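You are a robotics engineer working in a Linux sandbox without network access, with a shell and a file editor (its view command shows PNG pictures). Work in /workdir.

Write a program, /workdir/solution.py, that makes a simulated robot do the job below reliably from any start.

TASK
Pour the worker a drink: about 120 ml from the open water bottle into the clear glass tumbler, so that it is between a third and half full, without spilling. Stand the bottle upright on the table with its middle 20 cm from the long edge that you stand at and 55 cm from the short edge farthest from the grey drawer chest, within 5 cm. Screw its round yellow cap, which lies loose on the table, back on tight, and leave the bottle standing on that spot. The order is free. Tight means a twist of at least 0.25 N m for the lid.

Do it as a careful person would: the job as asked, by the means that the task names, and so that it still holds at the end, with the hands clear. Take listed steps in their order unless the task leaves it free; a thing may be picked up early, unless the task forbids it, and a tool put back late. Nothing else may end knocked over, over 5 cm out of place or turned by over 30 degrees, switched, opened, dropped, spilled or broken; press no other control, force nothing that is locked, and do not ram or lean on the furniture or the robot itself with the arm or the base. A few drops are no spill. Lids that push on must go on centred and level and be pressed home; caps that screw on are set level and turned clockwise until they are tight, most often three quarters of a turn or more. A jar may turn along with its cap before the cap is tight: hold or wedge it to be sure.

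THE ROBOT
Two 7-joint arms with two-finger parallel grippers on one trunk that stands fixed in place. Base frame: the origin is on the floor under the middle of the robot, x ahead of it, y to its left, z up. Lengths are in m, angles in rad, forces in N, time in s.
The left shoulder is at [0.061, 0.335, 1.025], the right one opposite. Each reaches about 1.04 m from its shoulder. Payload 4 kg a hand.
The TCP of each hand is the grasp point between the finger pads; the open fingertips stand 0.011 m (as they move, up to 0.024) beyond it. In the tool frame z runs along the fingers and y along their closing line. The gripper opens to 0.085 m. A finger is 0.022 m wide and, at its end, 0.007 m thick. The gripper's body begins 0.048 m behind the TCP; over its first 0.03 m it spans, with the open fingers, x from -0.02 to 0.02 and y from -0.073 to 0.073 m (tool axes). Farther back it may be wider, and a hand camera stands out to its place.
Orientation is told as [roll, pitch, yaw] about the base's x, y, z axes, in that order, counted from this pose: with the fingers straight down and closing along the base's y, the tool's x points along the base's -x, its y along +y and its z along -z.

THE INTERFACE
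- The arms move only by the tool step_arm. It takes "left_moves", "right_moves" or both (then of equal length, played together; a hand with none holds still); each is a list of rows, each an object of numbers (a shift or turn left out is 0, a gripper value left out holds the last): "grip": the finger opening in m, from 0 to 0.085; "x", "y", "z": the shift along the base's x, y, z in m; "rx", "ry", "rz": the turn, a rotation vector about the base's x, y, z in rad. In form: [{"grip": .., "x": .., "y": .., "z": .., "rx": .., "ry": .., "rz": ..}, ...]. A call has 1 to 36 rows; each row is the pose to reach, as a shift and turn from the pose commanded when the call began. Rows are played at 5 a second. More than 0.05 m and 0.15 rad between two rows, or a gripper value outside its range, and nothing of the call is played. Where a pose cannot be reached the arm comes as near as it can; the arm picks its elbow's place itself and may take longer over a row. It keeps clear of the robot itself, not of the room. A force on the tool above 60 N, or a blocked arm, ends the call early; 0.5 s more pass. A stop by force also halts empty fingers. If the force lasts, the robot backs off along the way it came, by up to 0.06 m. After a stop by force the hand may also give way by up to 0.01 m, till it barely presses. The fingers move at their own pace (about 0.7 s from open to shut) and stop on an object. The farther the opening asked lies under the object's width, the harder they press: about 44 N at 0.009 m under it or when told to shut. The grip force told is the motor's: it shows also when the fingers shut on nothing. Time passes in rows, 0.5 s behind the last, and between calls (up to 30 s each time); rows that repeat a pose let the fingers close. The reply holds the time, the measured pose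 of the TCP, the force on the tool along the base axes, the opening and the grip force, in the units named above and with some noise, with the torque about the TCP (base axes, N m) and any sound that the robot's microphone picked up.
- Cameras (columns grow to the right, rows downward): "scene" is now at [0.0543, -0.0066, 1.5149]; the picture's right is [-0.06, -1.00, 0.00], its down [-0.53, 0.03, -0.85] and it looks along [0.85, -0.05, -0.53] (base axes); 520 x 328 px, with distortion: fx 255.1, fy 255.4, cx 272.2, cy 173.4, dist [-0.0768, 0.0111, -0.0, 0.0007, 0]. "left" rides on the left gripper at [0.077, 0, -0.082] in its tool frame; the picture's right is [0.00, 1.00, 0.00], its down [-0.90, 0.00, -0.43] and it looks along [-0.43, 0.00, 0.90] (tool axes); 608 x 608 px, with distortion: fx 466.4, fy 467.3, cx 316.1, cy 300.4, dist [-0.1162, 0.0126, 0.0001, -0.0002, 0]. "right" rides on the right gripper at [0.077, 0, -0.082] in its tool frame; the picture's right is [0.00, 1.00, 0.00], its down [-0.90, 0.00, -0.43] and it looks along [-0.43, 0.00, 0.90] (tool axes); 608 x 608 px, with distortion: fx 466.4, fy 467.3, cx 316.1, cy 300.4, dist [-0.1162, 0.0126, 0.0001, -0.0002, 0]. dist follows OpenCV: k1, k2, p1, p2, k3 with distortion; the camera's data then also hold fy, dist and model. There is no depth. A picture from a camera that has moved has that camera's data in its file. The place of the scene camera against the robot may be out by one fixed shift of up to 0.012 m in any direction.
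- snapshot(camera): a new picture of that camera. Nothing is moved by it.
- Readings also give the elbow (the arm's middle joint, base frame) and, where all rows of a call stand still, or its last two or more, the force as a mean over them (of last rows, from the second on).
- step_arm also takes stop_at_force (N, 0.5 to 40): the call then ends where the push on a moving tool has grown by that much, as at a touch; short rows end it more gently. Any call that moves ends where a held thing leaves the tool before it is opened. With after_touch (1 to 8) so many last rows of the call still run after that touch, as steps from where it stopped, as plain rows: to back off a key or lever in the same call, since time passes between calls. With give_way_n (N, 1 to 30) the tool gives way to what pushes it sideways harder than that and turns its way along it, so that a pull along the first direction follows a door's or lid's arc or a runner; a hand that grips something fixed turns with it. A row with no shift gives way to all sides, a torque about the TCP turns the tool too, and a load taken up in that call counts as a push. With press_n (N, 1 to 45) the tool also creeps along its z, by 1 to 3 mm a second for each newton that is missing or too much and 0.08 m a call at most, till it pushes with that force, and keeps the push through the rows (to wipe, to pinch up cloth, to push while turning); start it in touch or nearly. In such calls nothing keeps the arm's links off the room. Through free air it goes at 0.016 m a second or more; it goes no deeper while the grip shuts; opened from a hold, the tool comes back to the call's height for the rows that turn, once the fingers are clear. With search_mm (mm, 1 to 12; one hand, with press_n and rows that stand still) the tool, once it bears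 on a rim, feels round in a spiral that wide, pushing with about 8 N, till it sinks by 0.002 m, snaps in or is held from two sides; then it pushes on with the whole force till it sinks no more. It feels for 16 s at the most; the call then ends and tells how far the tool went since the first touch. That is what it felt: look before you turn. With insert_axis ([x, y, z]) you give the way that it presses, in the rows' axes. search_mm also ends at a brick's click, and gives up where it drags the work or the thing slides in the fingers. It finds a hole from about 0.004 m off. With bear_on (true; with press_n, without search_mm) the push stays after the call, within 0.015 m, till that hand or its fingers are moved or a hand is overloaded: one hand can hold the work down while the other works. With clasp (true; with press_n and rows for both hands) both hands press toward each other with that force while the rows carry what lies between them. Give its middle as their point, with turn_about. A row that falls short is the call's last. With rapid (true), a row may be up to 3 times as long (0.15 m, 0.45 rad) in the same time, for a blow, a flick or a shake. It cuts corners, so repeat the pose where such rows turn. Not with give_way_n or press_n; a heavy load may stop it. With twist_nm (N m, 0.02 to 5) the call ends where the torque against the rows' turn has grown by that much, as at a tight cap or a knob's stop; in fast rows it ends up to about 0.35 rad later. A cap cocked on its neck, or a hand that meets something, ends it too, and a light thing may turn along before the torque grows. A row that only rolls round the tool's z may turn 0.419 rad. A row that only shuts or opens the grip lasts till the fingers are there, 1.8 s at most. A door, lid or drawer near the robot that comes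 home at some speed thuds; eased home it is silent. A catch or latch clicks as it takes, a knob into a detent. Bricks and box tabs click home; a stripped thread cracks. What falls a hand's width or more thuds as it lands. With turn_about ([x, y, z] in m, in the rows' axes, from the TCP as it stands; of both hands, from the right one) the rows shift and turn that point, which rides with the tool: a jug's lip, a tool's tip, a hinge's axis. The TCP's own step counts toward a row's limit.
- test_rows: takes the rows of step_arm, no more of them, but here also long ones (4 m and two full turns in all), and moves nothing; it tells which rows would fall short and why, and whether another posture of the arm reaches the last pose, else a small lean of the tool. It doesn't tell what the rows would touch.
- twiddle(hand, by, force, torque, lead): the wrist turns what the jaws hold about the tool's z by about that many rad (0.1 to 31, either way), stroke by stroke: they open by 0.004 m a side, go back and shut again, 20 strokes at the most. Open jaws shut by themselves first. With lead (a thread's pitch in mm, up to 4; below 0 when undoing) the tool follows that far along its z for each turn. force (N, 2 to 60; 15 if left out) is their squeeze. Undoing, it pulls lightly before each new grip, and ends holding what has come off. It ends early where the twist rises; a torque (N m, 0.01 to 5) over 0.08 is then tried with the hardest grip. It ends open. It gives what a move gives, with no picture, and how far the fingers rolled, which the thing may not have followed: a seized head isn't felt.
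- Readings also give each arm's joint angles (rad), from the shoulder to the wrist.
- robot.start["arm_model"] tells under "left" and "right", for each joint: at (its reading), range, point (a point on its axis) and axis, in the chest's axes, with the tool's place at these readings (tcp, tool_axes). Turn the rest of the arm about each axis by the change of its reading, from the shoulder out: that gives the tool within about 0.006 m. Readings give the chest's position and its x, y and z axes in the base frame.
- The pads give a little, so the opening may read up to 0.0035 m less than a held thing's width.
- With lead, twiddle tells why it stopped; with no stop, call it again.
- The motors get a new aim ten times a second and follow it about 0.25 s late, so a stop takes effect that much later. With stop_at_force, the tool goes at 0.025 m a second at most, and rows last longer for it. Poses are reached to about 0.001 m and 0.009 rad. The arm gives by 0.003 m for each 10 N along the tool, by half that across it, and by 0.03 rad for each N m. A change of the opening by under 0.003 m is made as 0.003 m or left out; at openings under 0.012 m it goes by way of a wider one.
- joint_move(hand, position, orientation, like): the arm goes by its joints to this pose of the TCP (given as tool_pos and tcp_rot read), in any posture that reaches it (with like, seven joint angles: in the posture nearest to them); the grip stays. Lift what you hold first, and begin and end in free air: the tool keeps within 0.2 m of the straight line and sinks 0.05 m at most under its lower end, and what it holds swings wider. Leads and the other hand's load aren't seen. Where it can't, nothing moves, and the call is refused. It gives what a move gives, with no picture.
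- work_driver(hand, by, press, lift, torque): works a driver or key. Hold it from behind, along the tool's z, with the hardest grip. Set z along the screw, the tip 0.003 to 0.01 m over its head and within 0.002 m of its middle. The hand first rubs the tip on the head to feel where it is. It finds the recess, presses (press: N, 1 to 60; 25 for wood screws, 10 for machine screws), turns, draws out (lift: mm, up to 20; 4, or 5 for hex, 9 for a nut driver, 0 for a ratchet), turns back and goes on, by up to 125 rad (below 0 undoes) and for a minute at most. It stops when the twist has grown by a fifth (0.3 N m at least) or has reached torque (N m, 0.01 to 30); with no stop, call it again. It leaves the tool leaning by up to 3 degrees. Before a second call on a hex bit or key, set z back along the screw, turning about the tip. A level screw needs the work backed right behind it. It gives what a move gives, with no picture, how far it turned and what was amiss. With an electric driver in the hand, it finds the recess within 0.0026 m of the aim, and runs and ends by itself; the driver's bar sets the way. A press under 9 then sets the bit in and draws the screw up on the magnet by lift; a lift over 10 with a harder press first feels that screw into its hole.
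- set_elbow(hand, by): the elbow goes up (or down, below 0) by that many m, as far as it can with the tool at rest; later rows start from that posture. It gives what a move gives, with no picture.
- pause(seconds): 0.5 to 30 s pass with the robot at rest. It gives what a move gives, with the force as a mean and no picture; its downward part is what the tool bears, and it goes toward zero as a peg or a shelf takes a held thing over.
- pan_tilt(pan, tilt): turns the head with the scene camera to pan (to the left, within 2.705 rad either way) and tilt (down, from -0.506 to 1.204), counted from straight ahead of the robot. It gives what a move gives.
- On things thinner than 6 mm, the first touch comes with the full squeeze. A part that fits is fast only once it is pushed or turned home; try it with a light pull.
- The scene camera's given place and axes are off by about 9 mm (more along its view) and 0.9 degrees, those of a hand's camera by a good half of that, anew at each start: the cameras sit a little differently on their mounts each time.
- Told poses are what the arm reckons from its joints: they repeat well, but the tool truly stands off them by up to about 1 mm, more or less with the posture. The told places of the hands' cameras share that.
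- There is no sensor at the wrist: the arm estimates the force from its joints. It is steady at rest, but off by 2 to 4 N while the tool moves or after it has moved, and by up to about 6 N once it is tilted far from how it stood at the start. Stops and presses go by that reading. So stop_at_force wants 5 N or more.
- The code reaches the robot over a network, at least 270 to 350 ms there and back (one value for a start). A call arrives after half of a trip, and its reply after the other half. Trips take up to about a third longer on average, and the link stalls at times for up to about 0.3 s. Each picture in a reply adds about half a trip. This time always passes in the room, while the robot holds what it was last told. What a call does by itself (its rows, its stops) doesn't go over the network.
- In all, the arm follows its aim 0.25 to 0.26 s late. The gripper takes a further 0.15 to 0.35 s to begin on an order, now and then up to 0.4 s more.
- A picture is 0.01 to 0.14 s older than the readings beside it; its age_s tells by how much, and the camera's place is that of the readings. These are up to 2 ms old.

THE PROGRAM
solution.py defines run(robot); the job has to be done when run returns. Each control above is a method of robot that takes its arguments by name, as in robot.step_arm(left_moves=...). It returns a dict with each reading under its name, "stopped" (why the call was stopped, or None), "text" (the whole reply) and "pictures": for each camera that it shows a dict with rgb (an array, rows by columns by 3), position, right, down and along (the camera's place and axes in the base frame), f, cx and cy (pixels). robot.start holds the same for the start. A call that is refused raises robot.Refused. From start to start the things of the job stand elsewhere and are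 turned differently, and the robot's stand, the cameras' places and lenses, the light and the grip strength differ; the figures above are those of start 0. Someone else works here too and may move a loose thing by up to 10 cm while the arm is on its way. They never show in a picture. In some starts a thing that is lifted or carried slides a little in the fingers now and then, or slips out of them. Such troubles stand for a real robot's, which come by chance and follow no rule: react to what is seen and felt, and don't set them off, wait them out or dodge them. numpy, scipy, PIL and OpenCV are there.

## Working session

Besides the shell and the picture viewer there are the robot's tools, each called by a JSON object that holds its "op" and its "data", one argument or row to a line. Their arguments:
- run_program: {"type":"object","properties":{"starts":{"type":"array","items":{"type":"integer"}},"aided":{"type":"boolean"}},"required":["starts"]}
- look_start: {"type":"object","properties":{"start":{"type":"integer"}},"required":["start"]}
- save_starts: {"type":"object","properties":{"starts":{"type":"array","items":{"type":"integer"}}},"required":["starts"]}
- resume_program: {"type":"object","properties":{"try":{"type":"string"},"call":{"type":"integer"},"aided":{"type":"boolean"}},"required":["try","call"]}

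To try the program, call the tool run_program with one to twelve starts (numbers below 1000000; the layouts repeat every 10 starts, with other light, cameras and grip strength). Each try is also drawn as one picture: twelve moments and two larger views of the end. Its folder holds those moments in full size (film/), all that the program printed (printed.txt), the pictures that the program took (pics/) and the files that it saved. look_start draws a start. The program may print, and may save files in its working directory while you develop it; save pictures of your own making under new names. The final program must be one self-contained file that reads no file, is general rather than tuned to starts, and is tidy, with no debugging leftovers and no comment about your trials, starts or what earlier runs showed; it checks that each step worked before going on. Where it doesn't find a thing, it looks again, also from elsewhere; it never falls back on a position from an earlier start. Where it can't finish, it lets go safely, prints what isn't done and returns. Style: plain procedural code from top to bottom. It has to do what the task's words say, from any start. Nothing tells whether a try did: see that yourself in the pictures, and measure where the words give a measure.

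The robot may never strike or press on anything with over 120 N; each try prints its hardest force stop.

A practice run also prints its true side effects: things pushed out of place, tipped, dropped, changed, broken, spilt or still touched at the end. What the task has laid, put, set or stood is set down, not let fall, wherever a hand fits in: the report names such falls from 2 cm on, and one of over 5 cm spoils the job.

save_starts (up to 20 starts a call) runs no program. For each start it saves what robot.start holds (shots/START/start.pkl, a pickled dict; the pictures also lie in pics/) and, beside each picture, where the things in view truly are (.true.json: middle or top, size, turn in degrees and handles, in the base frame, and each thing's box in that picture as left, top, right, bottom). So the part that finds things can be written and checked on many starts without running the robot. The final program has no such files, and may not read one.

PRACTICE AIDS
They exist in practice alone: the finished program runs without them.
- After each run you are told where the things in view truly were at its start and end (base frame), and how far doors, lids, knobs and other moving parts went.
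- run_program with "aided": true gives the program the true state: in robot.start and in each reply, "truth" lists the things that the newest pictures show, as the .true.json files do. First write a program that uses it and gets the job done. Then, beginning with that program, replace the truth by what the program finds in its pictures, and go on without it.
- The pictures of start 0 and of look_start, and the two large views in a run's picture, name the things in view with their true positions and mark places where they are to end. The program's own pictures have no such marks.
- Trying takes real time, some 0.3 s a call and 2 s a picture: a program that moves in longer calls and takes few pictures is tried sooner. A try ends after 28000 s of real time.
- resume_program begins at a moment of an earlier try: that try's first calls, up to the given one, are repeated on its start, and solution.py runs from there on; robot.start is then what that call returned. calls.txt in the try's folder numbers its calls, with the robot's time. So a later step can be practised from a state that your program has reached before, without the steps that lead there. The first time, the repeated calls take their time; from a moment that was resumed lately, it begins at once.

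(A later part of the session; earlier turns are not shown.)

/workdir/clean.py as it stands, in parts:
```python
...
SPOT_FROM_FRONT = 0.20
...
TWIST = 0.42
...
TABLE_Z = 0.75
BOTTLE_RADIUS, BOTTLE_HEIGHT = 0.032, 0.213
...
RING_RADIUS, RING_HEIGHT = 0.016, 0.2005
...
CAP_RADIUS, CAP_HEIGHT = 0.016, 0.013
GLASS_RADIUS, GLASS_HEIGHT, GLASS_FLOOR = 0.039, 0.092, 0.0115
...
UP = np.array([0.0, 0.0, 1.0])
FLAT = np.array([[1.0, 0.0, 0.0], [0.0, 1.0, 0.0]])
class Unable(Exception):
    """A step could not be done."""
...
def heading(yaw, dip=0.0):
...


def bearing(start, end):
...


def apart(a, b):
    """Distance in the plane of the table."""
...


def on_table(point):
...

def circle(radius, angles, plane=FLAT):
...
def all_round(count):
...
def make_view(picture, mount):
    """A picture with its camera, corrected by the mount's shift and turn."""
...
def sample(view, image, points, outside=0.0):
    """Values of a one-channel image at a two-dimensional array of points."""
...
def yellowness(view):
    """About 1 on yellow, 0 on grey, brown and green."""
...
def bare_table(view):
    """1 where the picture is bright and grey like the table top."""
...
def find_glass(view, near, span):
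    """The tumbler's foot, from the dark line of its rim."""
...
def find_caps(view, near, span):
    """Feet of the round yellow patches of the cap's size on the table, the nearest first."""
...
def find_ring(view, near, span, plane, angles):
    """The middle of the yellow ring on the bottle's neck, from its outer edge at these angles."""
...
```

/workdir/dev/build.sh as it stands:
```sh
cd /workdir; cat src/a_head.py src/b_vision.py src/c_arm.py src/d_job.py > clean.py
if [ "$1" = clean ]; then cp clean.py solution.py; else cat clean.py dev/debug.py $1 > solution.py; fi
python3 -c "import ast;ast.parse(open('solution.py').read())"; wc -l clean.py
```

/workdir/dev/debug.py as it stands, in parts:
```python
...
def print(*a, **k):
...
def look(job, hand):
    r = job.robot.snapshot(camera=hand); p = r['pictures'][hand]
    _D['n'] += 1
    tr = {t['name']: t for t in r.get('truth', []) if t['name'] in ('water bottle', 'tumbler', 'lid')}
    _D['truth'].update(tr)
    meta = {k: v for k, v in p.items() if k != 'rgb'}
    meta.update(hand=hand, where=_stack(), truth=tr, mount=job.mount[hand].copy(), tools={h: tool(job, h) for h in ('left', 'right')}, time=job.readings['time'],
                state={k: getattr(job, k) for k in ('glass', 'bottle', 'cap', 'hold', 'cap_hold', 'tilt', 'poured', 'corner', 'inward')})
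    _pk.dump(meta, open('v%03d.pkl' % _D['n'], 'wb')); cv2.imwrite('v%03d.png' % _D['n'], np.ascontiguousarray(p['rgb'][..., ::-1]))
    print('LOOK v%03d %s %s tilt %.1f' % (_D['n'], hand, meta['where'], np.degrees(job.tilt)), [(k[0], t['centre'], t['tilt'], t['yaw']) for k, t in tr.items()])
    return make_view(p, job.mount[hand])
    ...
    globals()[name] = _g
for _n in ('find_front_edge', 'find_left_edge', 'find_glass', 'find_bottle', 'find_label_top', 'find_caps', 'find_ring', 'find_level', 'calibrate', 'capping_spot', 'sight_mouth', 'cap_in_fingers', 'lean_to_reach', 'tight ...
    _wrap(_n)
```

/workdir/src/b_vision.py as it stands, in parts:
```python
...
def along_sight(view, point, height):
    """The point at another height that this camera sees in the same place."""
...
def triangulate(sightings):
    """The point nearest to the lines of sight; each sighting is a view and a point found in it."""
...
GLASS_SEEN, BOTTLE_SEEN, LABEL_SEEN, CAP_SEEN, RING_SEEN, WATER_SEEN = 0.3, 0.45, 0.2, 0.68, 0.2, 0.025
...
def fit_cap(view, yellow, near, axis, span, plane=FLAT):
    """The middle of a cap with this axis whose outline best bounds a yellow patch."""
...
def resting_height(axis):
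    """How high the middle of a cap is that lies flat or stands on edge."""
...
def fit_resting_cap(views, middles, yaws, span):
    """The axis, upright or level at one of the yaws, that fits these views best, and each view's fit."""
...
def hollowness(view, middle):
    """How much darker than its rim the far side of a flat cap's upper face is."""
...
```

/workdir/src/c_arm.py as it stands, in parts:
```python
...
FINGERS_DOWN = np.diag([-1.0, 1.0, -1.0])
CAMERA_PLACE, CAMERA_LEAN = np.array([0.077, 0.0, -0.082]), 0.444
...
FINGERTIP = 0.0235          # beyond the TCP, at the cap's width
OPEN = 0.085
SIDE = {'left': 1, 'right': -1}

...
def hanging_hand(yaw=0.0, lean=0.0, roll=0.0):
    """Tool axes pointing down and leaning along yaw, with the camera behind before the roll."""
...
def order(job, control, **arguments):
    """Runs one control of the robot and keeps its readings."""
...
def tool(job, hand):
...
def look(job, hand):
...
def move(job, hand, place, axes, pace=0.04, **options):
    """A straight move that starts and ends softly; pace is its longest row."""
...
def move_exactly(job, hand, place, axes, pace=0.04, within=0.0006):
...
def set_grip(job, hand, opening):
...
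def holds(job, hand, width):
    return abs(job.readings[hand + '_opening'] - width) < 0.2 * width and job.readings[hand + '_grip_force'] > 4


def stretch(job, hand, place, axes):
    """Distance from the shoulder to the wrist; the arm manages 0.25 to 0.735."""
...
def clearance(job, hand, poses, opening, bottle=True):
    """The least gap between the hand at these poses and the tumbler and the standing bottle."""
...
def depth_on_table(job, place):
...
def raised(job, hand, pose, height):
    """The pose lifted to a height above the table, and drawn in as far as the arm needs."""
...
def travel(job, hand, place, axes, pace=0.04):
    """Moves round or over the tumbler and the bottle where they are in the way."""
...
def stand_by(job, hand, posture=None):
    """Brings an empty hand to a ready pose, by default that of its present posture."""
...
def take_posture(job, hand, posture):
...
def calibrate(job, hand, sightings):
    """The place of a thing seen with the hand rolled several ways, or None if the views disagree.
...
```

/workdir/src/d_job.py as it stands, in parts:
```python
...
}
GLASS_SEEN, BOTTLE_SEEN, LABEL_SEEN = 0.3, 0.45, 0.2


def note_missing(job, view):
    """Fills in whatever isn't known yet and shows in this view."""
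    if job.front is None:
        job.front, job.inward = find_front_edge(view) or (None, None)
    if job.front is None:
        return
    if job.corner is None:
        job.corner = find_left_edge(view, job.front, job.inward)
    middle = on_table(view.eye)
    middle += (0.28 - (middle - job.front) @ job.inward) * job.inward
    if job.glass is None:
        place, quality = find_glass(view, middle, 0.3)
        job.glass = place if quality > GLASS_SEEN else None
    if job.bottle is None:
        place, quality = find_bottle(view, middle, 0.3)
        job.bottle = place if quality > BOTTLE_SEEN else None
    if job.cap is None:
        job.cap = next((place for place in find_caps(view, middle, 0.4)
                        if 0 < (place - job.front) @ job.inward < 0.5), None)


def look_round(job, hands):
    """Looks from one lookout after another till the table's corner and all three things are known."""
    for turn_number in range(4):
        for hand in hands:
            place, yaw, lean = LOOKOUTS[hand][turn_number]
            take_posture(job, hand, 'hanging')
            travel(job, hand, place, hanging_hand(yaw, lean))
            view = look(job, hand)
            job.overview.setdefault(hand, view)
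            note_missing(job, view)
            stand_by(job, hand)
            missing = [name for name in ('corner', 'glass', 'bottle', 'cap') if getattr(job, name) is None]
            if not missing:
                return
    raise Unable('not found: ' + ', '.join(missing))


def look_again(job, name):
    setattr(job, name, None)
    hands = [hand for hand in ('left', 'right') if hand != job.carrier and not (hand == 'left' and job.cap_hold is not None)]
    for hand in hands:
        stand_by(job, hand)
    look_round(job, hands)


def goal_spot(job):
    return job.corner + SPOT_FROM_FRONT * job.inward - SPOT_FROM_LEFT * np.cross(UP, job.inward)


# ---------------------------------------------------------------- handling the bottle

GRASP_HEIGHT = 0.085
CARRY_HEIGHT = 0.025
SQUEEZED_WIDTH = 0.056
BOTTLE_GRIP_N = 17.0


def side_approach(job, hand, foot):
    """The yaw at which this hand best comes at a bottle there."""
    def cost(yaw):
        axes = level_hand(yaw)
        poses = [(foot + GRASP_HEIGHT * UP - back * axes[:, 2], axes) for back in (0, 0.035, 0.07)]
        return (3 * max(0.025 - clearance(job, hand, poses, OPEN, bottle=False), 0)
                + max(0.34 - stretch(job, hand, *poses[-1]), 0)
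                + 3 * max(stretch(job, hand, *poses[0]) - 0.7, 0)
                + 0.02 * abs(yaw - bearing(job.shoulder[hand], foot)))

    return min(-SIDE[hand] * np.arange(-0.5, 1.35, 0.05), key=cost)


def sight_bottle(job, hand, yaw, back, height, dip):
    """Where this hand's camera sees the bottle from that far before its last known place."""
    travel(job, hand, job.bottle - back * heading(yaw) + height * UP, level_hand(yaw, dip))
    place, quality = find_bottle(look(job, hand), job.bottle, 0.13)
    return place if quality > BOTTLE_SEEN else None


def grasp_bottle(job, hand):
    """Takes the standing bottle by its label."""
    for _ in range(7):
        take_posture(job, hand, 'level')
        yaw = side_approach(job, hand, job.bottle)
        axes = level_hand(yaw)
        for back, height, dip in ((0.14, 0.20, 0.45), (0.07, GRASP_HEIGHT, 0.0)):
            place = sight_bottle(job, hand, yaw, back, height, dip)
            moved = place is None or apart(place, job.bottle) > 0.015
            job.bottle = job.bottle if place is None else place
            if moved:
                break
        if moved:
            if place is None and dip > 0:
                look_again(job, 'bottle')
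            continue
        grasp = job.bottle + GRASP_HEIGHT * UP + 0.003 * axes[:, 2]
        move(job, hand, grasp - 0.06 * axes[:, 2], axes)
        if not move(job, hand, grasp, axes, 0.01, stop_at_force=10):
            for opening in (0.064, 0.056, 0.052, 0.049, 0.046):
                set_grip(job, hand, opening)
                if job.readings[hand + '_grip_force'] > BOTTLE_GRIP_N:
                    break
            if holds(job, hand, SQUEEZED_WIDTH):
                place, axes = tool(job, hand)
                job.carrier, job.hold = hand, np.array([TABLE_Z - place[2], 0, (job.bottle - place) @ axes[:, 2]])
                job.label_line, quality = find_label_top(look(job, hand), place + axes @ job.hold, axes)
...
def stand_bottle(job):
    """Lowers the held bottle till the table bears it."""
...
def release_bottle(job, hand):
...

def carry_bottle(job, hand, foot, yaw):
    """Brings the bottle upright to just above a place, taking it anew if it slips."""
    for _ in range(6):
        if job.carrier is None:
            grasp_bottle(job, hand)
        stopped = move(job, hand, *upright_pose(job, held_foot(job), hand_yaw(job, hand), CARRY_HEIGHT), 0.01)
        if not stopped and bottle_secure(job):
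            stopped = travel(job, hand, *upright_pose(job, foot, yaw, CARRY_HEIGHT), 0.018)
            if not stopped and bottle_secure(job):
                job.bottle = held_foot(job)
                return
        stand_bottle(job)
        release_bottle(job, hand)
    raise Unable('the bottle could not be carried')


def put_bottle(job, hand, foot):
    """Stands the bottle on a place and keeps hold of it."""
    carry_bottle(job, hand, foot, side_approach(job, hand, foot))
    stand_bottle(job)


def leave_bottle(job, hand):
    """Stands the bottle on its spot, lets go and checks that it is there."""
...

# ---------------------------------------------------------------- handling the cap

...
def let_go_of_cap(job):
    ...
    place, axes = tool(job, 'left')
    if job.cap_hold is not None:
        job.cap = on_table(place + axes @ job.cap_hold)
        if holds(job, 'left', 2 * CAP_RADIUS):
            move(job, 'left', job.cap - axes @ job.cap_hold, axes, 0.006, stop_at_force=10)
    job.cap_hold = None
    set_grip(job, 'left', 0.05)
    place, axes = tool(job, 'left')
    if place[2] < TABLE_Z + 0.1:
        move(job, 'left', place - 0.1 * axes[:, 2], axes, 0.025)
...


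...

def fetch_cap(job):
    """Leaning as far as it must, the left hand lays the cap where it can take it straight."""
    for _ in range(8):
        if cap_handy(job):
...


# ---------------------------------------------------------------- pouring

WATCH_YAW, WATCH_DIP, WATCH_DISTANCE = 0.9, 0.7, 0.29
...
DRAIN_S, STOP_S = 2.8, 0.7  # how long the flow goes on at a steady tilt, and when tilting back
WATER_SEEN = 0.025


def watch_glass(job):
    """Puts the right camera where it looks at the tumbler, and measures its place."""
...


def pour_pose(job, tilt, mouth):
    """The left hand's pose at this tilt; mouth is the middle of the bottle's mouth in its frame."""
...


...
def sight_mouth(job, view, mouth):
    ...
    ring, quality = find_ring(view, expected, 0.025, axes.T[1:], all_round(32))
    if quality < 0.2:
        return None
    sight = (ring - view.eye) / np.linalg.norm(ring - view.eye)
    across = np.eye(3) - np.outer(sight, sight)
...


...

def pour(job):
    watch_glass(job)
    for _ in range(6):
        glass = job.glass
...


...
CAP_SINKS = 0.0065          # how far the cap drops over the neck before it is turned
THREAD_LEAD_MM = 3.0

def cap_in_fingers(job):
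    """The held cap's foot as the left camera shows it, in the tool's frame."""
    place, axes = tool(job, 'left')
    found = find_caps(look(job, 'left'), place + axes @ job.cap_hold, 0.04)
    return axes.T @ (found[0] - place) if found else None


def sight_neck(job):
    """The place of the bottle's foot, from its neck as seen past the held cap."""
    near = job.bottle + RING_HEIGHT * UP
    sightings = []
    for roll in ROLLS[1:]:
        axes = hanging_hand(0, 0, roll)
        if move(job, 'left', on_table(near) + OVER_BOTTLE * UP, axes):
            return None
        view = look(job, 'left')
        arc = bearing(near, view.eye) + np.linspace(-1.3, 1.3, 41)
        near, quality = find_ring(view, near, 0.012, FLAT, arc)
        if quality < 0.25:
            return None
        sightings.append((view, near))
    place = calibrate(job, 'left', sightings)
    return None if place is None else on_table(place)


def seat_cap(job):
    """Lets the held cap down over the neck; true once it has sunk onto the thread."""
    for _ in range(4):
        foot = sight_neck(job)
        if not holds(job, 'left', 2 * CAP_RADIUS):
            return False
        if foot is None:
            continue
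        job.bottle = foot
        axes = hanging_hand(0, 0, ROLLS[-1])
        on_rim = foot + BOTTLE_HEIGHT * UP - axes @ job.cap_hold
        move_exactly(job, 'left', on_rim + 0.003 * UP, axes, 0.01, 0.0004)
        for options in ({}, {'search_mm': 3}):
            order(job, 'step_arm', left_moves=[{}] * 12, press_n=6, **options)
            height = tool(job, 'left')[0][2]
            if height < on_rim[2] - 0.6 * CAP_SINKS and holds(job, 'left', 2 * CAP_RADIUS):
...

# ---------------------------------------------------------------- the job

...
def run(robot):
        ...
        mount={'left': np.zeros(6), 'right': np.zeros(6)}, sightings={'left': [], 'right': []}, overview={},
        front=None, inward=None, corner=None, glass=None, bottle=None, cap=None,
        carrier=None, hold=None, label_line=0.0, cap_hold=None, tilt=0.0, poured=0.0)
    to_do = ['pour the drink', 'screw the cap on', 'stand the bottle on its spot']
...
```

```bash
cd /workdir; cp -r src dev/src_before_cap; python3 - <<'E'
s=open('src/d_job.py').read()
s=s.replace("GLASS_SEEN, BOTTLE_SEEN, LABEL_SEEN = 0.3, 0.45, 0.2\n","")
s=s.replace("WATER_SEEN = 0.025\n","")
s=s.replace('''    if job.cap is None:
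        job.cap = next((place for place in find_caps(view, middle, 0.4)
                        if 0 < (place - job.front) @ job.inward < 0.5), None)
''','''    if job.cap is None and job.corner is not None:
        job.cap = next((place for place in find_caps(view, middle, 0.4) if over_table(job, place)), None)
''')
s=s.replace('''def note_missing(job, view):''','''def over_table(job, place):
    return 0 < depth_on_table(job, place) < 0.6 and 0 < (job.corner - place) @ np.cross(UP, job.inward) < 1.1


def note_missing(job, view):''')
s=s.replace('''def look_again(job, name):
    setattr(job, name, None)
    hands = [hand for hand in ('left', 'right') if hand != job.carrier and not (hand == 'left' and job.cap_hold is not None)]
    for hand in hands:
        stand_by(job, hand)
    look_round(job, hands)
''','''def look_again(job, name):
    """Forgets where a thing was and searches for it with the hands that are empty."""
    setattr(job, name, None)
    hands = ['left'] * (job.cap_hold is None) + ['right']
    hands = [hand for hand in hands if hand != job.carrier]
    for hand in hands:
        stand_by(job, hand)
    look_round(job, hands)


def look_from_three_sides(job, hand, target, distance):
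    """Pictures of a place from above, one after another, with the hand rolled three ways."""
    take_posture(job, hand, 'hanging')
    yaw = bearing(job.shoulder[hand], target)

    def poses(back, lean, rolls):
        attitudes = [hanging_hand(yaw, lean, -SIDE[hand] * roll) for roll in rolls]
        return [(target - back * axes[:, 2], axes) for axes in attitudes]

    def cost(choice):
        sweep = poses(*choice, np.linspace(0.3, np.pi, 10))
        return (100 * max(stretch(job, hand, *sweep[0]) - 0.705, 0)
                + 50 * max(0.018 - clearance(job, hand, sweep, OPEN), 0) + choice[0] + 0.2 * choice[1])

    back, lean = min(((back, lean) for back in np.arange(distance, 0.27, 0.02) for lean in np.arange(0, 0.96, 0.05)),
                     key=cost)
    stops = poses(back, lean, (1.7, 0.3, np.pi))
    travel(job, hand, *poses(max(back, 0.13), lean, [1.7])[0])
    for stop in stops:
        move(job, hand, *stop)
        yield look(job, hand)


def bare_share(job, place):
    """How much of the table round a place showed bare at the first look."""
    patch = place + np.concatenate([circle(radius, all_round(36)) for radius in (0.015, 0.025, 0.035, 0.045)])
    return np.nanmax([sample(view, bare, patch[None], np.nan).mean() for view, bare in job.overview.values()] + [0.0])


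def places_near_goal(job, depths, lefts):
    return [goal_spot(job) + (depth - SPOT_FROM_FRONT) * job.inward + left * np.cross(UP, job.inward)
            for depth in depths for left in lefts]
''')
s=s.replace("job.overview.setdefault(hand, view)","job.overview.setdefault(hand, (view, bare_table(view)))")
s=s.replace("((0.14, 0.20, 0.45), (0.07, GRASP_HEIGHT, 0.0))","((0.14, 0.20, 0.45), (0.08, 0.12, 0.0))")
s=s.replace('''        move(job, hand, grasp - 0.06 * axes[:, 2], axes)
''','''        move(job, hand, grasp - 0.065 * axes[:, 2], axes)
''')
i=s.index('# ---------------------------------------------------------------- handling the cap'); j=s.index('# ---------------------------------------------------------------- pouring')
s=s[:i]+'''def move_bottle_aside(job):
    """Stands the bottle where it leaves the left hand room at the cap."""
    def cost(place):
        crowding = sum(max(gap - apart(place, thing), 0)
                       for thing, gap in ((job.cap, 0.16), (job.capping_spot, 0.16), (job.glass, 0.2)))
        return 10 * crowding + apart(place, goal_spot(job)) - bare_share(job, place)

    put_bottle(job, 'left', min(places_near_goal(job, np.arange(0.1, 0.31, 0.02), np.arange(-0.2, 0.2, 0.02)), key=cost))
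    release_bottle(job, 'left')


# ---------------------------------------------------------------- handling the cap

CAMERA_AHEAD = -np.pi       # the roll that puts the left camera beyond the fingers
STEEP, SHALLOW = np.radians([35.0, 55.0])
OVER_BOTTLE = 0.26


def choose_capping_spot(job):
    """A bare place, well in from the edge, that the left hand reaches from straight above the bottle."""
    goal = goal_spot(job)

    def cost(place):
        reach = stretch(job, 'left', place + OVER_BOTTLE * UP, FINGERS_DOWN)
        return (0.5 * max(reach - 0.69, 0) + 20 * max(reach - 0.715, 0)
                - 0.3 * depth_on_table(job, place)
                + 3 * max(0.16 - apart(place, job.glass), 0)
                + max(0.16 - apart(place, goal), 0) + 0.1 * apart(place, goal)
                - bare_share(job, place))

    return min(places_near_goal(job, np.arange(0.05, 0.25, 0.005), np.arange(0, 0.3, 0.01)), key=cost)


def sight_cap(job):
    """Measures where the cap's middle is and which way its top faces; false if it wasn't where it was thought."""
    views, middles = [], []
    for view in look_from_three_sides(job, 'left', job.cap, 0.07):
        found = find_caps(view, job.cap, 0.13)
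        if found and apart(found[0], job.cap) > 0.03:
            job.cap = found[0]
            return False
        views += [view] * len(found[:1])
        middles += found[:1]
    if len(views) < 2:
        job.cap = None
        return False
    axis, fits = fit_resting_cap(views, middles, all_round(48)[:24], 0.004)
    sightings = [(view, middle) for view, (middle, _) in zip(views, fits)]
    job.cap = triangulate(sightings)
    if not job.sightings['left'] or abs(job.cap[2] - sightings[0][1][2]) < 0.002:
        place = calibrate(job, 'left', sightings)
        if place is None:
            return False
        job.cap = place
    if axis[2] > 0.5:
        hollow = np.median([hollowness(view, middle) for view, middle in sightings]) > 0.25
        job.cap_top = -UP if hollow else UP
    else:
        # On edge, the top is taken to face the robot unless the cap was just laid otherwise.
        likely = job.cap_top if abs(job.cap_top @ axis) > 0.7 else job.shoulder['left'] - job.cap
        job.cap_top = axis * np.sign(axis @ likely)
    return True


def flat_hold(axes):
    """Where in the hand's frame to hold a cap that lies flat, so that the fingertips just clear the table."""
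    down = -axes[2]
    aside = 0.0085 * down[0]
    past = (CAP_HEIGHT / 2 - 0.0025 - (FINGER_WIDTH / 2 - abs(aside)) * abs(down[0])) / down[2]
    return np.array([aside, 0, FINGERTIP - past])


def cap_pose(middle, axes, hold):
    return middle - axes @ hold, axes


def cap_held(job):
    return holds(job, 'left', job.cap_width)


def pick_cap(job, axes, hold, width=2 * CAP_RADIUS):
    """One try at taking the cap, just sighted, and lifting it a little."""
    place = cap_pose(job.cap, axes, hold)[0]
    set_grip(job, 'left', width + 0.018)
    travel(job, 'left', place - 0.06 * axes[:, 2], axes)
    move(job, 'left', place - 0.03 * axes[:, 2], axes)
    view = look(job, 'left')
    seen, quality = fit_cap(view, yellowness(view), job.cap, job.cap_top, 0.006)
    there = quality > 0.6 * CAP_SEEN and apart(seen, job.cap) < 0.004
    if there and not move(job, 'left', place, axes, 0.006, stop_at_force=10):
        move_exactly(job, 'left', place, axes)
        set_grip(job, 'left', width - 0.009)
        place, axes = tool(job, 'left')
        job.cap_hold, job.cap_width = axes.T @ (job.cap - place) * [1, 0, 1], width
        if cap_held(job) and not move(job, 'left', place + 0.025 * UP, axes, 0.008) and cap_held(job):
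            return True
    let_go_of_cap(job)
    return False


def let_go_of_cap(job):
    """Sets the cap down below the hand if it is still held, and draws back with open fingers."""
    place, axes = tool(job, 'left')
    if job.cap_hold is not None:
        job.cap = on_table(place + axes @ job.cap_hold) + resting_height(job.cap_top) * UP
        if cap_held(job):
            rest = cap_pose(job.cap, axes, job.cap_hold)[0]
            move(job, 'left', rest + 0.012 * UP, axes, 0.025)
            move(job, 'left', rest, axes, 0.004, stop_at_force=10)
            set_grip(job, 'left', job.cap_width + 0.003)
        set_grip(job, 'left', job.cap_width + 0.018)
        job.cap_hold = None
    place, axes = tool(job, 'left')
    if place[2] < TABLE_Z + 0.1:
        move(job, 'left', place - 0.07 * axes[:, 2], axes, 0.02)
    set_grip(job, 'left', OPEN)


def carry_cap_low(job, axes):
    """Brings the held cap to just above the capping spot, with the hand in this attitude."""
    picked = tool(job, 'left')[1]
    if cap_held(job):
        travel(job, 'left', *cap_pose(job.capping_spot + 0.04 * UP, axes, job.cap_hold), 0.03)
    job.cap_top = tool(job, 'left')[1] @ picked.T @ job.cap_top


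def bring_cap(job):
    """Lays the cap on the capping spot; if it stands on edge, with its top toward the robot."""
    toward = bearing(job.shoulder['left'], job.cap)
    if abs(job.cap_top[2]) > 0.5:
        grips = [(turned, 2 * CAP_RADIUS, 0.1 * abs(turned)) for turned in np.linspace(-1.4, 1.4, 15)]
    else:
        facing = bearing(job.cap_top, (0, 0)) - toward
        grips = [((facing + quarter * np.pi / 2 + np.pi) % (2 * np.pi) - np.pi, width, dislike) for quarter, width, dislike
                 in ((0, 2 * CAP_RADIUS, 0), (2, 2 * CAP_RADIUS, 0.7), (1, CAP_HEIGHT, 0.8), (3, CAP_HEIGHT, 0.8))]

    def grasp(turned, lean):
        axes = hanging_hand(toward + turned, lean, CAMERA_AHEAD)
        return axes, flat_hold(axes) if abs(job.cap_top[2]) > 0.5 else np.array([0, 0, FINGERTIP - 0.006])

    def cost(choice):
        (turned, width, dislike), lean = choice
        place, axes = cap_pose(job.cap, *grasp(turned, lean))
        room = clearance(job, 'left', [(place, axes), (place - 0.06 * axes[:, 2], axes)], width + 0.018)
        return (100 * max(stretch(job, 'left', place, axes) - 0.705, 0) + 100 * max(0.012 - room, 0)
                + 10 * max(abs(turned) - 2.8, 0) + lean + dislike)

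    (turned, width, _), lean = min(((grip, lean) for grip in grips for lean in np.arange(0, SHALLOW, 0.05)), key=cost)
    if pick_cap(job, *grasp(turned, lean), width):
        carry_cap_low(job, hanging_hand(bearing(job.shoulder['left'], job.capping_spot), lean, CAMERA_AHEAD))
        let_go_of_cap(job)


def tip_cap_over(job):
    """Turns the cap by a quarter: what faced the robot comes to face up, and the other way round."""
    toward = bearing(job.shoulder['left'], job.cap)
    on_edge = abs(job.cap_top[2]) < 0.5
    taking = hanging_hand(bearing(job.cap_top, (0, 0)) if on_edge else toward, SHALLOW, CAMERA_AHEAD)
    laying = hanging_hand(toward + 0.5, STEEP, 0)
    if pick_cap(job, taking, flat_hold(laying if on_edge else taking)):
        carry_cap_low(job, hanging_hand(toward, np.pi / 4, CAMERA_AHEAD / 2))
        carry_cap_low(job, laying)
        let_go_of_cap(job)


def cap_handy(job):
    """Whether the cap lies top up on the bare table where it can be taken from straight above."""
    return (job.cap_top[2] > 0.5 and job.cap[2] < TABLE_Z + CAP_HEIGHT / 2 + 0.002
            and stretch(job, 'left', job.cap + 0.1 * UP, FINGERS_DOWN) < 0.71
            and min(apart(job.cap, goal_spot(job)), apart(job.cap, job.bottle)) > 0.13)


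def fetch_cap(job):
    """Lays the cap handy for the left hand, turning it over if it must."""
    for _ in range(16):
        if job.cap is None:
            look_again(job, 'cap')
        if min(apart(job.bottle, job.cap) - 0.09, apart(job.bottle, job.capping_spot) - 0.12) < 0:
            move_bottle_aside(job)
        if not sight_cap(job):
            continue
        if cap_handy(job):
            stand_by(job, 'left')
            return
        facing = job.cap_top @ heading(bearing(job.cap, job.shoulder['left']))
        if apart(job.cap, job.capping_spot) < 0.03 and (job.cap_top[2] < -0.5 or facing > 0.85):
            tip_cap_over(job)
        else:
            bring_cap(job)
    raise Unable('the cap could not be laid ready')


'''+s[j:]

i=s.index('def watch_glass(job):'); j=s.index('def pour_pose')
s=s[:i]+'''def sight_glass(job):
    """Measures the tumbler's place from above, and with it how the right camera sits."""
    for _ in range(5):
        sightings = []
        for view in look_from_three_sides(job, 'right', job.glass + GLASS_HEIGHT * UP, 0.11):
            place, quality = find_glass(view, job.glass, 0.13)
            if quality > GLASS_SEEN:
                sightings.append((view, place + GLASS_HEIGHT * UP))
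        if not sightings:
            look_again(job, 'glass')
            continue
        moved = apart(sightings[-1][1], job.glass) > 0.03
        place = None if moved or len(sightings) < 2 else calibrate(job, 'right', sightings)
        job.glass = on_table(sightings[-1][1] if place is None else place)
        if place is not None:
            return
    raise Unable('the tumbler could not be measured')


def watch_glass(job):
    """Puts the right camera where it sees the water level, and checks the tumbler's place."""
    for _ in range(5):
        take_posture(job, 'right', 'watching')
        axes = hanging_hand(WATCH_YAW, np.pi / 2 - WATCH_DIP - CAMERA_LEAN)
        eye = job.glass + 0.07 * UP - WATCH_DISTANCE * heading(WATCH_YAW, WATCH_DIP)
        travel(job, 'right', eye - axes @ CAMERA_PLACE, axes)
        view = look(job, 'right')
        place = find_glass(view, job.glass, 0.13)[0]
        sight = place + GLASS_HEIGHT * UP - view.eye
        place, quality = max((find_glass(view, place + share * sight, 0.004) for share in np.arange(-0.06, 0.061, 0.01)),
                             key=lambda found: found[1])
        if quality < GLASS_SEEN:
            look_again(job, 'glass')
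            continue
        glass = on_table(along_sight(view, place + GLASS_HEIGHT * UP, TABLE_Z + GLASS_HEIGHT))
        moved = apart(glass, job.glass) > 0.02
        job.glass = glass
        if not moved:
            # The rim's known size tells how far away the camera really is.
            job.mount['right'][:3] += view.axes.T @ (glass - place)
            return make_view(view.picture, job.mount['right'])
    raise Unable('the tumbler could not be kept in view')


'''+s[j:]
s=s.replace("    if quality < 0.2:\n        return None\n    sight =","    if quality < RING_SEEN:\n        return None\n    sight =")
s=s.replace("def pour(job):\n    watch_glass(job)","def pour(job):\n    sight_glass(job)\n    watch_glass(job)")

i=s.index('def cap_in_fingers(job):'); j=s.index('# ---------------------------------------------------------------- the job')
s=s[:i]+'''def cap_in_fingers(job):
    """Where the left camera shows the held cap, in the hand's frame."""
    place, axes = tool(job, 'left')
    view = look(job, 'left')
    return axes.T @ (fit_cap(view, yellowness(view), place + axes @ job.cap_hold, UP, 0.008)[0] - place)


def cap_secure(job):
    """Whether the cap still sits in the fingers as it was taken."""
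    return cap_held(job) and np.linalg.norm(cap_in_fingers(job) - job.cap_seen) < 0.0012


def lift_cap(job):
    """Takes the handy cap from straight above and holds it high over the capping spot."""
    axes = hanging_hand(0, 0, CAMERA_AHEAD)
    if not (sight_cap(job) and cap_handy(job) and pick_cap(job, axes, flat_hold(axes))):
        return False
    job.cap_seen = cap_in_fingers(job)
    carry_cap_low(job, axes)
    if cap_held(job):
        move(job, 'left', *raised(job, 'left', tool(job, 'left'), OVER_BOTTLE + 0.03), 0.025)
    return cap_secure(job)


def sight_neck(job):
    """The place of the bottle's foot, from its neck as seen past the held cap."""
    near = job.bottle + RING_HEIGHT * UP
    sightings = []
    for roll in (CAMERA_AHEAD + 1.5, CAMERA_AHEAD):
        axes = hanging_hand(0, 0, roll)
        if move(job, 'left', on_table(near) + OVER_BOTTLE * UP, axes):
            return None
        view = look(job, 'left')
        arc = bearing(near, view.eye) + np.linspace(-1.3, 1.3, 41)
        near, quality = find_ring(view, near, 0.012, FLAT, arc)
        if quality < RING_SEEN:
            return None
        sightings.append((view, near))
    place = calibrate(job, 'left', sightings)
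    return None if place is None else on_table(place)


def seat_cap(job):
    """Lets the held cap down over the neck; true once it has sunk onto the thread."""
    for _ in range(3):
        foot = sight_neck(job)
        if not cap_secure(job):
            return False
        if foot is None:
            continue
        job.bottle = foot
        on_rim, axes = cap_pose(foot + (BOTTLE_HEIGHT + CAP_HEIGHT / 2) * UP, hanging_hand(0, 0, CAMERA_AHEAD), job.cap_hold)
        move_exactly(job, 'left', on_rim + 0.003 * UP, axes, 0.01, 0.0004)
        for options in ({}, {'search_mm': 3}):
            order(job, 'step_arm', left_moves=[{}] * 12, press_n=6, **options)
            height = tool(job, 'left')[0][2]
            if height < on_rim[2] - 0.6 * CAP_SINKS and cap_held(job):
                if options:
                    move(job, 'left', np.array([*on_rim[:2], height]), axes)
                return True
        move(job, 'left', tool(job, 'left')[0] + 0.015 * UP, axes, 0.008)
    return False


def tighten_cap(job):
    """Turns the seated cap and lets go; true if it has run down its thread and is tight."""
    job.cap_hold, rolled, tight = None, 0.0, False
    for _ in range(2):
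        stopped = order(job, 'twiddle', hand='left', by=8.0, force=20, torque=TWIST, lead=THREAD_LEAD_MM)
        rolled += abs(job.readings['fingers rolled'])
        tight = 'torque asked' in (stopped or '')
        if tight:
            break
    set_grip(job, 'left', OPEN)
    place, axes = tool(job, 'left')
    move(job, 'left', place + 0.03 * UP, axes, 0.015)
    move(job, 'left', place + 0.03 * UP, hanging_hand(0, 0, CAMERA_AHEAD / 2))
    stand_by(job, 'left')
    return tight and rolled > 2.5


def cap_bottle(job):
    """The right hand holds the bottle on the table while the left one screws the cap on."""
    leave_bottle(job, 'left')
    for _ in range(6):
        grasp_bottle(job, 'right')
        parked = job.bottle
        if lift_cap(job):
            carry_bottle(job, 'right', job.capping_spot)
            if cap_held(job):
                stand_bottle(job)
                if seat_cap(job):
                    if not tighten_cap(job):
                        raise Unable('the cap did not come tight')
                    return
                move(job, 'left', *raised(job, 'left', tool(job, 'left'), OVER_BOTTLE + 0.03), 0.025)
            put_bottle(job, 'right', parked)
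        let_go_of_cap(job)
        release_bottle(job, 'right')
        stand_by(job, 'right')
        fetch_cap(job)
    raise Unable('the cap could not be set on the neck')


'''+s[j:]
s=s.replace('''def carry_bottle(job, hand, foot, yaw):
    """Brings the bottle upright to just above a place, taking it anew if it slips."""
''','''def carry_bottle(job, hand, foot, yaw=None):
    """Brings the bottle upright to just above a place, taking it anew if it slips."""
    yaw = side_approach(job, hand, foot) if yaw is None else yaw
''')
s=s.replace("    carry_bottle(job, hand, foot, side_approach(job, hand, foot))","    carry_bottle(job, hand, foot)")
s=s.replace('''bottle=None, cap=None,
        carrier=None, hold=None, label_line=0.0, cap_hold=None, tilt=0.0, poured=0.0)''','''bottle=None, cap=None, cap_top=UP, capping_spot=None,
        carrier=None, hold=None, label_line=0.0, tilt=0.0, poured=0.0, cap_hold=None, cap_width=None, cap_seen=None)''')
s=s.replace('''        fetch_cap(job)
        stand_by(job, 'left')
        pour(job)''','''        job.capping_spot = choose_capping_spot(job)
        fetch_cap(job)
        pour(job)''')
s=s.replace('''    if job.cap_hold is not None:
        let_go_of_cap(job)
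    for hand''','''    if job.cap_hold is not None:
        if job.bottle is not None and apart(job.bottle, job.capping_spot) < 0.13:
            move(job, 'left', *raised(job, 'left', tool(job, 'left'), OVER_BOTTLE + 0.03), 0.025)
            place, axes = tool(job, 'left')
            travel(job, 'left', place + 0.13 * heading(bearing(job.bottle, job.capping_spot + [0, 0.1, 0])), axes)
        let_go_of_cap(job)
    for hand''')
open('src/d_job.py','w').write(s)
s=open('src/c_arm.py').read()
s=s.replace("OPEN = 0.085\n","FINGER_WIDTH = 0.022\nOPEN = 0.085\n")
s=s.replace("< 0.2 * width and","< max(0.2 * width, 0.0045) and")
open('src/c_arm.py','w').write(s)
s=open('dev/debug.py').read()
s=s.replace("'capping_spot', 'sight_mouth', 'cap_in_fingers', 'lean_to_reach',","'choose_capping_spot', 'sight_mouth', 'cap_in_fingers', 'triangulate', 'hollowness',")
s=s.replace("'corner', 'inward')","'corner', 'inward', 'cap_top')")
s+='''
def _note(name):
    f = globals()[name]
    def _g(job, *a, **k):
        r = f(job, *a, **k)
        print('#', name, r, 'cap', job.cap, 'top', job.cap_top, 'hold', job.cap_hold)
        return r
    globals()[name] = _g
for _n in ('sight_cap', 'pick_cap', 'bring_cap', 'tip_cap_over', 'lift_cap', 'move_bottle_aside'):
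    _note(_n)
'''
open('dev/debug.py','w').write(s)
E
sh dev/build.sh; python3 -m pyflakes clean.py 2>&1 | head
```

```text
1304 clean.py
python3.13: No module named pyflakes
```

{"op": "run_program", "data": {
  "starts": [2,1],
  "aided": true
}}

```text
start 2: the program ran to its end; ended at 506 s after 249 calls; force stops 0; side effects: bottle broken; picture: runs/013_start2/film.png
truly, at the start (base frame, m): water bottle middle [0.771, -0.048, 0.856], turned -174.0 degrees; tumbler middle [0.701, -0.227, 0.796], turned -118.0 degrees; table marking spot top [0.8, 0.23, 0.75], turned -90.0 degrees; pen middle [0.624, 0.158, 0.755], turned -63.0 degrees; left marking template middle [0.615, 0.375, 0.759], turned -5.0 degrees
truly, at the end (base frame, m): water bottle middle [0.744, 0.099, 0.856], turned -163.0 degrees; tumbler middle [0.701, -0.227, 0.796], turned -118.0 degrees; table marking spot top [0.8, 0.23, 0.75], turned -90.0 degrees; lid middle [0.744, 0.099, 0.96], turned -10.0 degrees; left marking template middle [0.615, 0.375, 0.759], turned -5.0 degrees; left insole middle [0.651, 0.397, 0.755], turned -3.0 degrees; pen middle [0.624, 0.158, 0.755], turned -63.0 degrees; left insole middle [0.693, 0.521, 0.791], turned 0.0 degrees; left insole middle [0.687, 0.523, 0.785], turned 0.0 degrees
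Done: about 122 ml poured, the cap is tight and the bottle is on its spot.

start 1: the program ran to its end; ended at 540 s after 251 calls; force stops 0; side effects: none; picture: runs/013_start1/film.png
truly, at the start (base frame, m): water bottle middle [0.715, 0.009, 0.856], turned 100.0 degrees; tumbler middle [0.655, -0.247, 0.796], turned 76.0 degrees; table marking spot top [0.75, 0.23, 0.75], turned -90.0 degrees
truly, at the end (base frame, m): water bottle middle [0.701, 0.092, 0.856], turned 139.0 degrees; tumbler middle [0.655, -0.247, 0.796], turned 76.0 degrees; table marking spot top [0.75, 0.23, 0.75], turned -90.0 degrees; lid middle [0.701, 0.092, 0.96], turned -16.0 degrees; left marking template middle [0.565, 0.375, 0.759], turned -5.0 degrees; left insole middle [0.601, 0.397, 0.755], turned -3.0 degrees; pen middle [0.574, 0.158, 0.755], turned -63.0 degrees; marked left insole middle [0.889, -0.203, 0.818], turned 177.0 degrees; left insole middle [0.643, 0.521, 0.791], turned 0.0 degrees; marked left insole middle [0.895, -0.206, 0.824], turned 176.0 degrees; marked left insole middle [0.882, -0.196, 0.805], turned -179.0 degrees; left insole middle [0.637, 0.523, 0.785], turned 0.0 degrees; marked left insole middle [0.895, -0.201, 0.812], turned 177.0 degrees; left insole middle [0.636, 0.539, 0.78], turned -2.0 degrees; marked left insole middle [0.896, -0.193, 0.799], turned -180.0 degrees; marked left insole middle [0.891, -0.191, 0.793], turned -179.0 degrees
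Done: about 115 ml poured, the cap is tight and the bottle is on its spot.
```

```bash
cd /workdir; for r in 013_start2 013_start1; do echo == $r; grep -E "grasp_bottle/set_grip|STOP|heard|seat_cap|tighten" runs/$r/log.txt | sed -E 's/q\[[^]]*\]//; s/cap_bottle\///' | cut -c1-420; done
```

```text
== 013_start2
   146.2 l pour/carry_bottle/grasp_bottle/set_grip  p[0.7701, -0.0492, 0.8351] F[0.3, 1.8, 2.6] T-0.19 o0.0640 g0.3   
   148.8 l pour/carry_bottle/grasp_bottle/set_grip  p[0.77, -0.0493, 0.8354] F[-0.1, 1.6, 2.8] T-0.19 o0.0584 g16.5   
   150.4 l pour/carry_bottle/grasp_bottle/set_grip  p[0.7697, -0.0492, 0.8355] F[-1.3, 1.5, 5.3] T-0.05 o0.0552 g20.3   
   257.4 r grasp_bottle/set_grip  p[0.7616, 0.1035, 0.8343] F[-0.4, 0.9, -2.2] T-0.04 o0.0643 g0.2   
   259.8 r grasp_bottle/set_grip  p[0.7608, 0.1033, 0.8348] F[-0.6, 1.6, -1.0] T-0.17 o0.0584 g6.5  STOP stopped in row 4 (right hand): the held thing left the tool; the commanded pose is now the measured one ['stopped in row 4 (right hand): the held thing left the tool; the commanded pose is now the measured one']
   261.6 r grasp_bottle/set_grip  p[0.7607, 0.1032, 0.8351] F[0.1, 1.9, -0.4] T-0.15 o0.0548 g15.4   
   263.5 r grasp_bottle/set_grip  p[0.7605, 0.1032, 0.8352] F[-0.8, 1.2, -1.0] T-0.12 o0.0524 g22.9   
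   374.0 r grasp_bottle/set_grip  p[0.7606, 0.1047, 0.8353] F[-2.0, -1.7, -1.5] T0.28 o0.0640 g0.0   
   376.0 r grasp_bottle/set_grip  p[0.7607, 0.1045, 0.8355] F[-1.6, -1.5, -0.7] T0.22 o0.0568 g2.1   
   378.3 r grasp_bottle/set_grip  p[0.7604, 0.1046, 0.8354] F[-1.5, -1.1, -1.1] T0.25 o0.0555 g8.2  STOP stopped in row 4 (right hand): the held thing left the tool; the commanded pose is now the measured one ['heard: crack', 'stopped in row 4 (right hand): the held thing left the tool; the commanded pose is now the measured one']
   379.9 r grasp_bottle/set_grip  p[0.7603, 0.1046, 0.8356] F[-1.5, -1.0, -1.1] T0.23 o0.0516 g17.6   
   433.8 l seat_cap/sight_neck/move  p[0.6793, 0.2512, 1.0098] F[-1.2, -0.1, 1.0] T0.18 o0.0316 g42.5   
LOOK v074 left seat_cap/sight_neck tilt 0.0 [('w', [0.675, 0.249, 0.857], 0, -152.0), ('t', [0.701, -0.227, 0.796], 0, -118.0), ('l', [0.679, 0.249, 0.99], 0, -174.0)]
   438.6 l seat_cap/sight_neck/move  p[0.6715, 0.2513, 1.0107] F[-2.4, -0.9, 2.1] T0.24 o0.0316 g41.9   
LOOK v075 left seat_cap/sight_neck tilt 0.0 [('w', [0.675, 0.249, 0.857], 0, -152.0), ('t', [0.701, -0.227, 0.796], 0, -118.0), ('l', [0.673, 0.251, 0.99], 0, -87.0)]
LOOK v076 left seat_cap/cap_secure/cap_in_fingers tilt 0.0 [('w', [0.675, 0.249, 0.857], 0, -152.0), ('t', [0.701, -0.227, 0.796], 0, -118.0), ('l', [0.673, 0.251, 0.99], 0, -87.0)]
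   441.1 l seat_cap/move_exactly/move  p[0.6714, 0.2498, 0.9923] F[-0.9, -2.2, 2.7] T0.23 o0.0316 g42.0   
   442.1 l seat_cap/move_exactly/move  p[0.6711, 0.2512, 0.9933] F[-2.1, -2.2, 2.3] T0.14 o0.0316 g42.1   
   443.1 l seat_cap/move_exactly/move  p[0.6715, 0.2506, 0.9932] F[-2.3, -1.1, 2.2] T0.08 o0.0316 g41.9   
   446.5 l seat_cap {'press_n': 6} p[0.6726, 0.2498, 0.9834] F[-2.4, -2.2, 6.0] T0.08 o0.0316 g42.3   
    = seat_cap True  36.65s
   475.8 l tighten_cap {'by': 8.0} p[0.6736, 0.2495, 0.9803] F[-1.5, -3.2, 0.9] T0.15 o0.0472 g0.1  STOP the twist at the wrist rose to the torque asked for ['fingers rolled: 4.538', 'strokes: 4', 'stopped: the twist at the wrist rose to the torque asked for']
   478.1 l tighten_cap/set_grip  p[0.6736, 0.2505, 0.9804] F[-0.7, -4.1, 1.2] T0.16 o0.0853 g0.0   
   479.5 l tighten_cap/move  p[0.6736, 0.2504, 1.0105] F[-1.4, -1.6, 0.3] T0.12 o0.0853 g0.0   
   482.7 l tighten_cap/move  p[0.6735, 0.2506, 1.0102] F[-1.8, -0.6, 0.9] T0.06 o0.0853 g0.0   
   485.4 l tighten_cap/stand_by/travel/move  p[0.48, 0.3297, 1.1205] F[-2.6, -2.5, 3.3] T0.15 o0.0853 g0.0   
    = tighten_cap True  92.05s
== 013_start1
   102.6 l pour/carry_bottle/grasp_bottle/set_grip  p[0.718, 0.0081, 0.8357] F[-3.4, 0.0, -0.5] T0.04 o0.0644 g0.2   
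   104.7 l pour/carry_bottle/grasp_bottle/set_grip  p[0.7178, 0.008, 0.8358] F[-4.0, 0.4, -0.1] T-0.02 o0.0590 g8.0   
   106.6 l pour/carry_bottle/grasp_bottle/set_grip  p[0.718, 0.008, 0.8359] F[-3.0, 0.8, -0.4] T-0.1 o0.0576 g12.9   
   108.8 l pour/carry_bottle/grasp_bottle/set_grip  p[0.7178, 0.008, 0.8358] F[-2.9, 0.6, -0.4] T-0.09 o0.0569 g17.2   
   114.5 l pour/carry_bottle/stand_bottle/move  p[0.7194, 0.0078, 0.8572] F[-2.4, 0.3, 0.0] T0.05 o0.0565 g16.0  STOP stopped in row 5 (left hand): the force on the tool changed by as much as was asked; the commanded pose now lies on the row's line, as far along as the tool got ["stopped in row 5 (left hand): the force on the tool changed by as much as was asked; the commanded pose now lies on the row's line, as far 
   134.0 l pour/carry_bottle/grasp_bottle/set_grip  p[0.7199, 0.0091, 0.8353] F[-3.0, 0.5, 0.2] T-0.14 o0.0641 g0.4   
   136.2 l pour/carry_bottle/grasp_bottle/set_grip  p[0.7198, 0.0091, 0.8355] F[-3.1, 1.2, 0.6] T-0.2 o0.0583 g5.6   
   138.2 l pour/carry_bottle/grasp_bottle/set_grip  p[0.7196, 0.0091, 0.8356] F[-3.0, 1.4, 0.1] T-0.17 o0.0565 g12.5   
   139.9 l pour/carry_bottle/grasp_bottle/set_grip  p[0.7196, 0.0091, 0.8356] F[-2.2, 1.3, -0.3] T-0.18 o0.0562 g15.7   
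   141.7 l pour/carry_bottle/grasp_bottle/set_grip  p[0.7194, 0.0092, 0.8356] F[-2.8, 1.5, -0.3] T-0.17 o0.0547 g22.8   
   231.0 l leave_bottle/put_bottle/carry_bottle/grasp_bottle/set_grip  p[0.7027, -0.1117, 0.8351] F[-1.8, 0.6, 0.1] T-0.21 o0.0644 g0.3   
   232.9 l leave_bottle/put_bottle/carry_bottle/grasp_bottle/set_grip  p[0.7027, -0.1116, 0.8352] F[-2.0, 1.2, 0.4] T-0.19 o0.0590 g7.3   
   235.0 l leave_bottle/put_bottle/carry_bottle/grasp_bottle/set_grip  p[0.7025, -0.1115, 0.8352] F[-2.0, 1.3, 0.1] T-0.2 o0.0576 g13.4   
   237.2 l leave_bottle/put_bottle/carry_bottle/grasp_bottle/set_grip  p[0.7031, -0.1116, 0.8352] F[-1.6, 1.2, -0.1] T-0.2 o0.0569 g17.0   
   239.0 l leave_bottle/put_bottle/carry_bottle/grasp_bottle/set_grip  p[0.7029, -0.1115, 0.8352] F[-1.9, 1.6, -0.2] T-0.19 o0.0562 g22.8   
   283.9 r grasp_bottle/set_grip  p[0.7004, 0.0915, 0.8354] F[-3.3, 0.5, -1.2] T-0.06 o0.0641 g0.1   
   285.9 r grasp_bottle/set_grip  p[0.7003, 0.0915, 0.8356] F[-3.6, 0.2, -0.9] T-0.06 o0.0587 g6.2   
   288.0 r grasp_bottle/set_grip  p[0.7002, 0.0914, 0.8357] F[-3.6, 0.1, -1.1] T-0.06 o0.0569 g13.2   
   290.3 r grasp_bottle/set_grip  p[0.7005, 0.0918, 0.8357] F[-3.2, 0.1, -0.6] T0.0 o0.0565 g16.2   
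   292.0 r grasp_bottle/set_grip  p[0.7003, 0.0917, 0.8357] F[-3.7, -0.2, -0.3] T0.0 o0.0551 g22.4   
   338.2 l lift_cap/move  p[0.6797, 0.26, 0.8576] F[-1.1, -0.3, 0.6] T-0.25 o0.0227 g0.2  STOP stopped in row 5 (left hand): the held thing left the tool; the commanded pose is now the measured one ['stopped in row 5 (left hand): the held thing left the tool; the commanded pose is now the measured one']
   393.7 r grasp_bottle/set_grip  p[0.7006, 0.0902, 0.8348] F[-2.7, 1.1, -1.0] T-0.06 o0.0644 g0.1   
   395.8 r grasp_bottle/set_grip  p[0.7007, 0.0905, 0.8349] F[-2.4, 1.0, -0.5] T0.05 o0.0587 g5.7   
   397.9 r grasp_bottle/set_grip  p[0.7005, 0.0903, 0.8349] F[-2.3, 0.5, -0.6] T0.06 o0.0569 g12.4   
   400.2 r grasp_bottle/set_grip  p[0.7013, 0.0902, 0.8346] F[-2.9, 0.0, -1.1] T0.06 o0.0562 g16.4   
   401.9 r grasp_bottle/set_grip  p[0.7011, 0.0901, 0.8346] F[-3.4, -0.4, -0.8] T0.07 o0.0551 g22.6   
   456.4 l seat_cap/sight_neck/move  p[0.6802, 0.2595, 1.0099] F[-0.9, 0.2, -0.6] T-0.07 o0.0313 g19.7   
LOOK v072 left seat_cap/sight_neck tilt 0.0 [('w', [0.683, 0.262, 0.857], 0, 145.0), ('t', [0.655, -0.247, 0.796], 0, 76.0), ('l', [0.68, 0.261, 0.99], 0, 175.0)]
   461.4 l seat_cap/sight_neck/move  p[0.6828, 0.2642, 1.0099] F[0.1, -1.0, -0.3] T-0.14 o0.0313 g19.9   
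LOOK v073 left seat_cap/sight_neck tilt 0.0 [('w', [0.683, 0.262, 0.857], 0, 145.0), ('t', [0.655, -0.247, 0.796], 0, 76.0), ('l', [0.682, 0.265, 0.99], 0, -100.0)]
LOOK v074 left seat_cap/cap_secure/cap_in_fingers tilt 0.0 [('w', [0.683, 0.262, 0.857], 0, 145.0), ('t', [0.655, -0.247, 0.796], 0, 76.0), ('l', [0.682, 0.265, 0.991], 0, -100.0)]
   464.3 l seat_cap/move_exactly/move  p[0.6834, 0.2631, 0.9922] F[-0.6, -0.3, -0.6] T0.01 o0.0313 g20.1   
   465.4 l seat_cap/move_exactly/move  p[0.6834, 0.2648, 0.9928] F[-0.4, -0.6, -1.2] T-0.01 o0.0313 g19.7   
   466.6 l seat_cap/move_exactly/move  p[0.6833, 0.2628, 0.9925] F[-0.7, -0.7, -0.5] T-0.17 o0.0313 g19.7   
   467.8 l seat_cap/move_exactly/move  p[0.6833, 0.2642, 0.9917] F[-0.7, -0.6, 0.5] T-0.07 o0.0313 g19.7   
   471.1 l seat_cap {'press_n': 6} p[0.6832, 0.2644, 0.989] F[-0.2, 0.1, 5.4] T-0.02 o0.0313 g19.9   
   476.9 l seat_cap {'press_n': 6, 'search_mm': 3} p[0.6825, 0.2616, 0.9828] F[-0.5, 0.1, 0.2] T-0.16 o0.0313 g19.4  STOP stopped in row 12 (left hand): it sank and bears again, or is held from two sides; the commanded pose is now the measured one ['the left tool went since the first touch: [-0.0009, -0.0027, -0.0064]', 'stopped in row 12 (left hand): it sank and bears again, or is held from two sides; the commanded 
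   478.1 l seat_cap/move  p[0.6831, 0.2626, 0.9826] F[-0.2, -1.2, -0.1] T-0.08 o0.0313 g19.9   
    = seat_cap True  51.60s
   508.0 l tighten_cap {'by': 8.0} p[0.6827, 0.2634, 0.9804] F[-0.1, -0.2, -0.2] T-0.16 o0.0472 g0.0  STOP the twist at the wrist rose to the torque asked for ['fingers rolled: 4.538', 'strokes: 4', 'stopped: the twist at the wrist rose to the torque asked for']
   510.3 l tighten_cap/set_grip  p[0.6827, 0.2634, 0.9804] F[-0.1, -0.2, -0.3] T-0.17 o0.0853 g0.1   
   511.9 l tighten_cap/move  p[0.6824, 0.2632, 1.0102] F[0.2, -0.8, -0.3] T-0.28 o0.0853 g0.1   
   515.2 l tighten_cap/move  p[0.6826, 0.2637, 1.0106] F[-0.8, -0.4, -0.3] T-0.19 o0.0853 g0.1   
   518.0 l tighten_cap/stand_by/travel/move  p[0.4795, 0.3297, 1.1198] F[-0.5, 0.0, -1.0] T-0.16 o0.0853 g0.0   
    = tighten_cap True  90.92s
```

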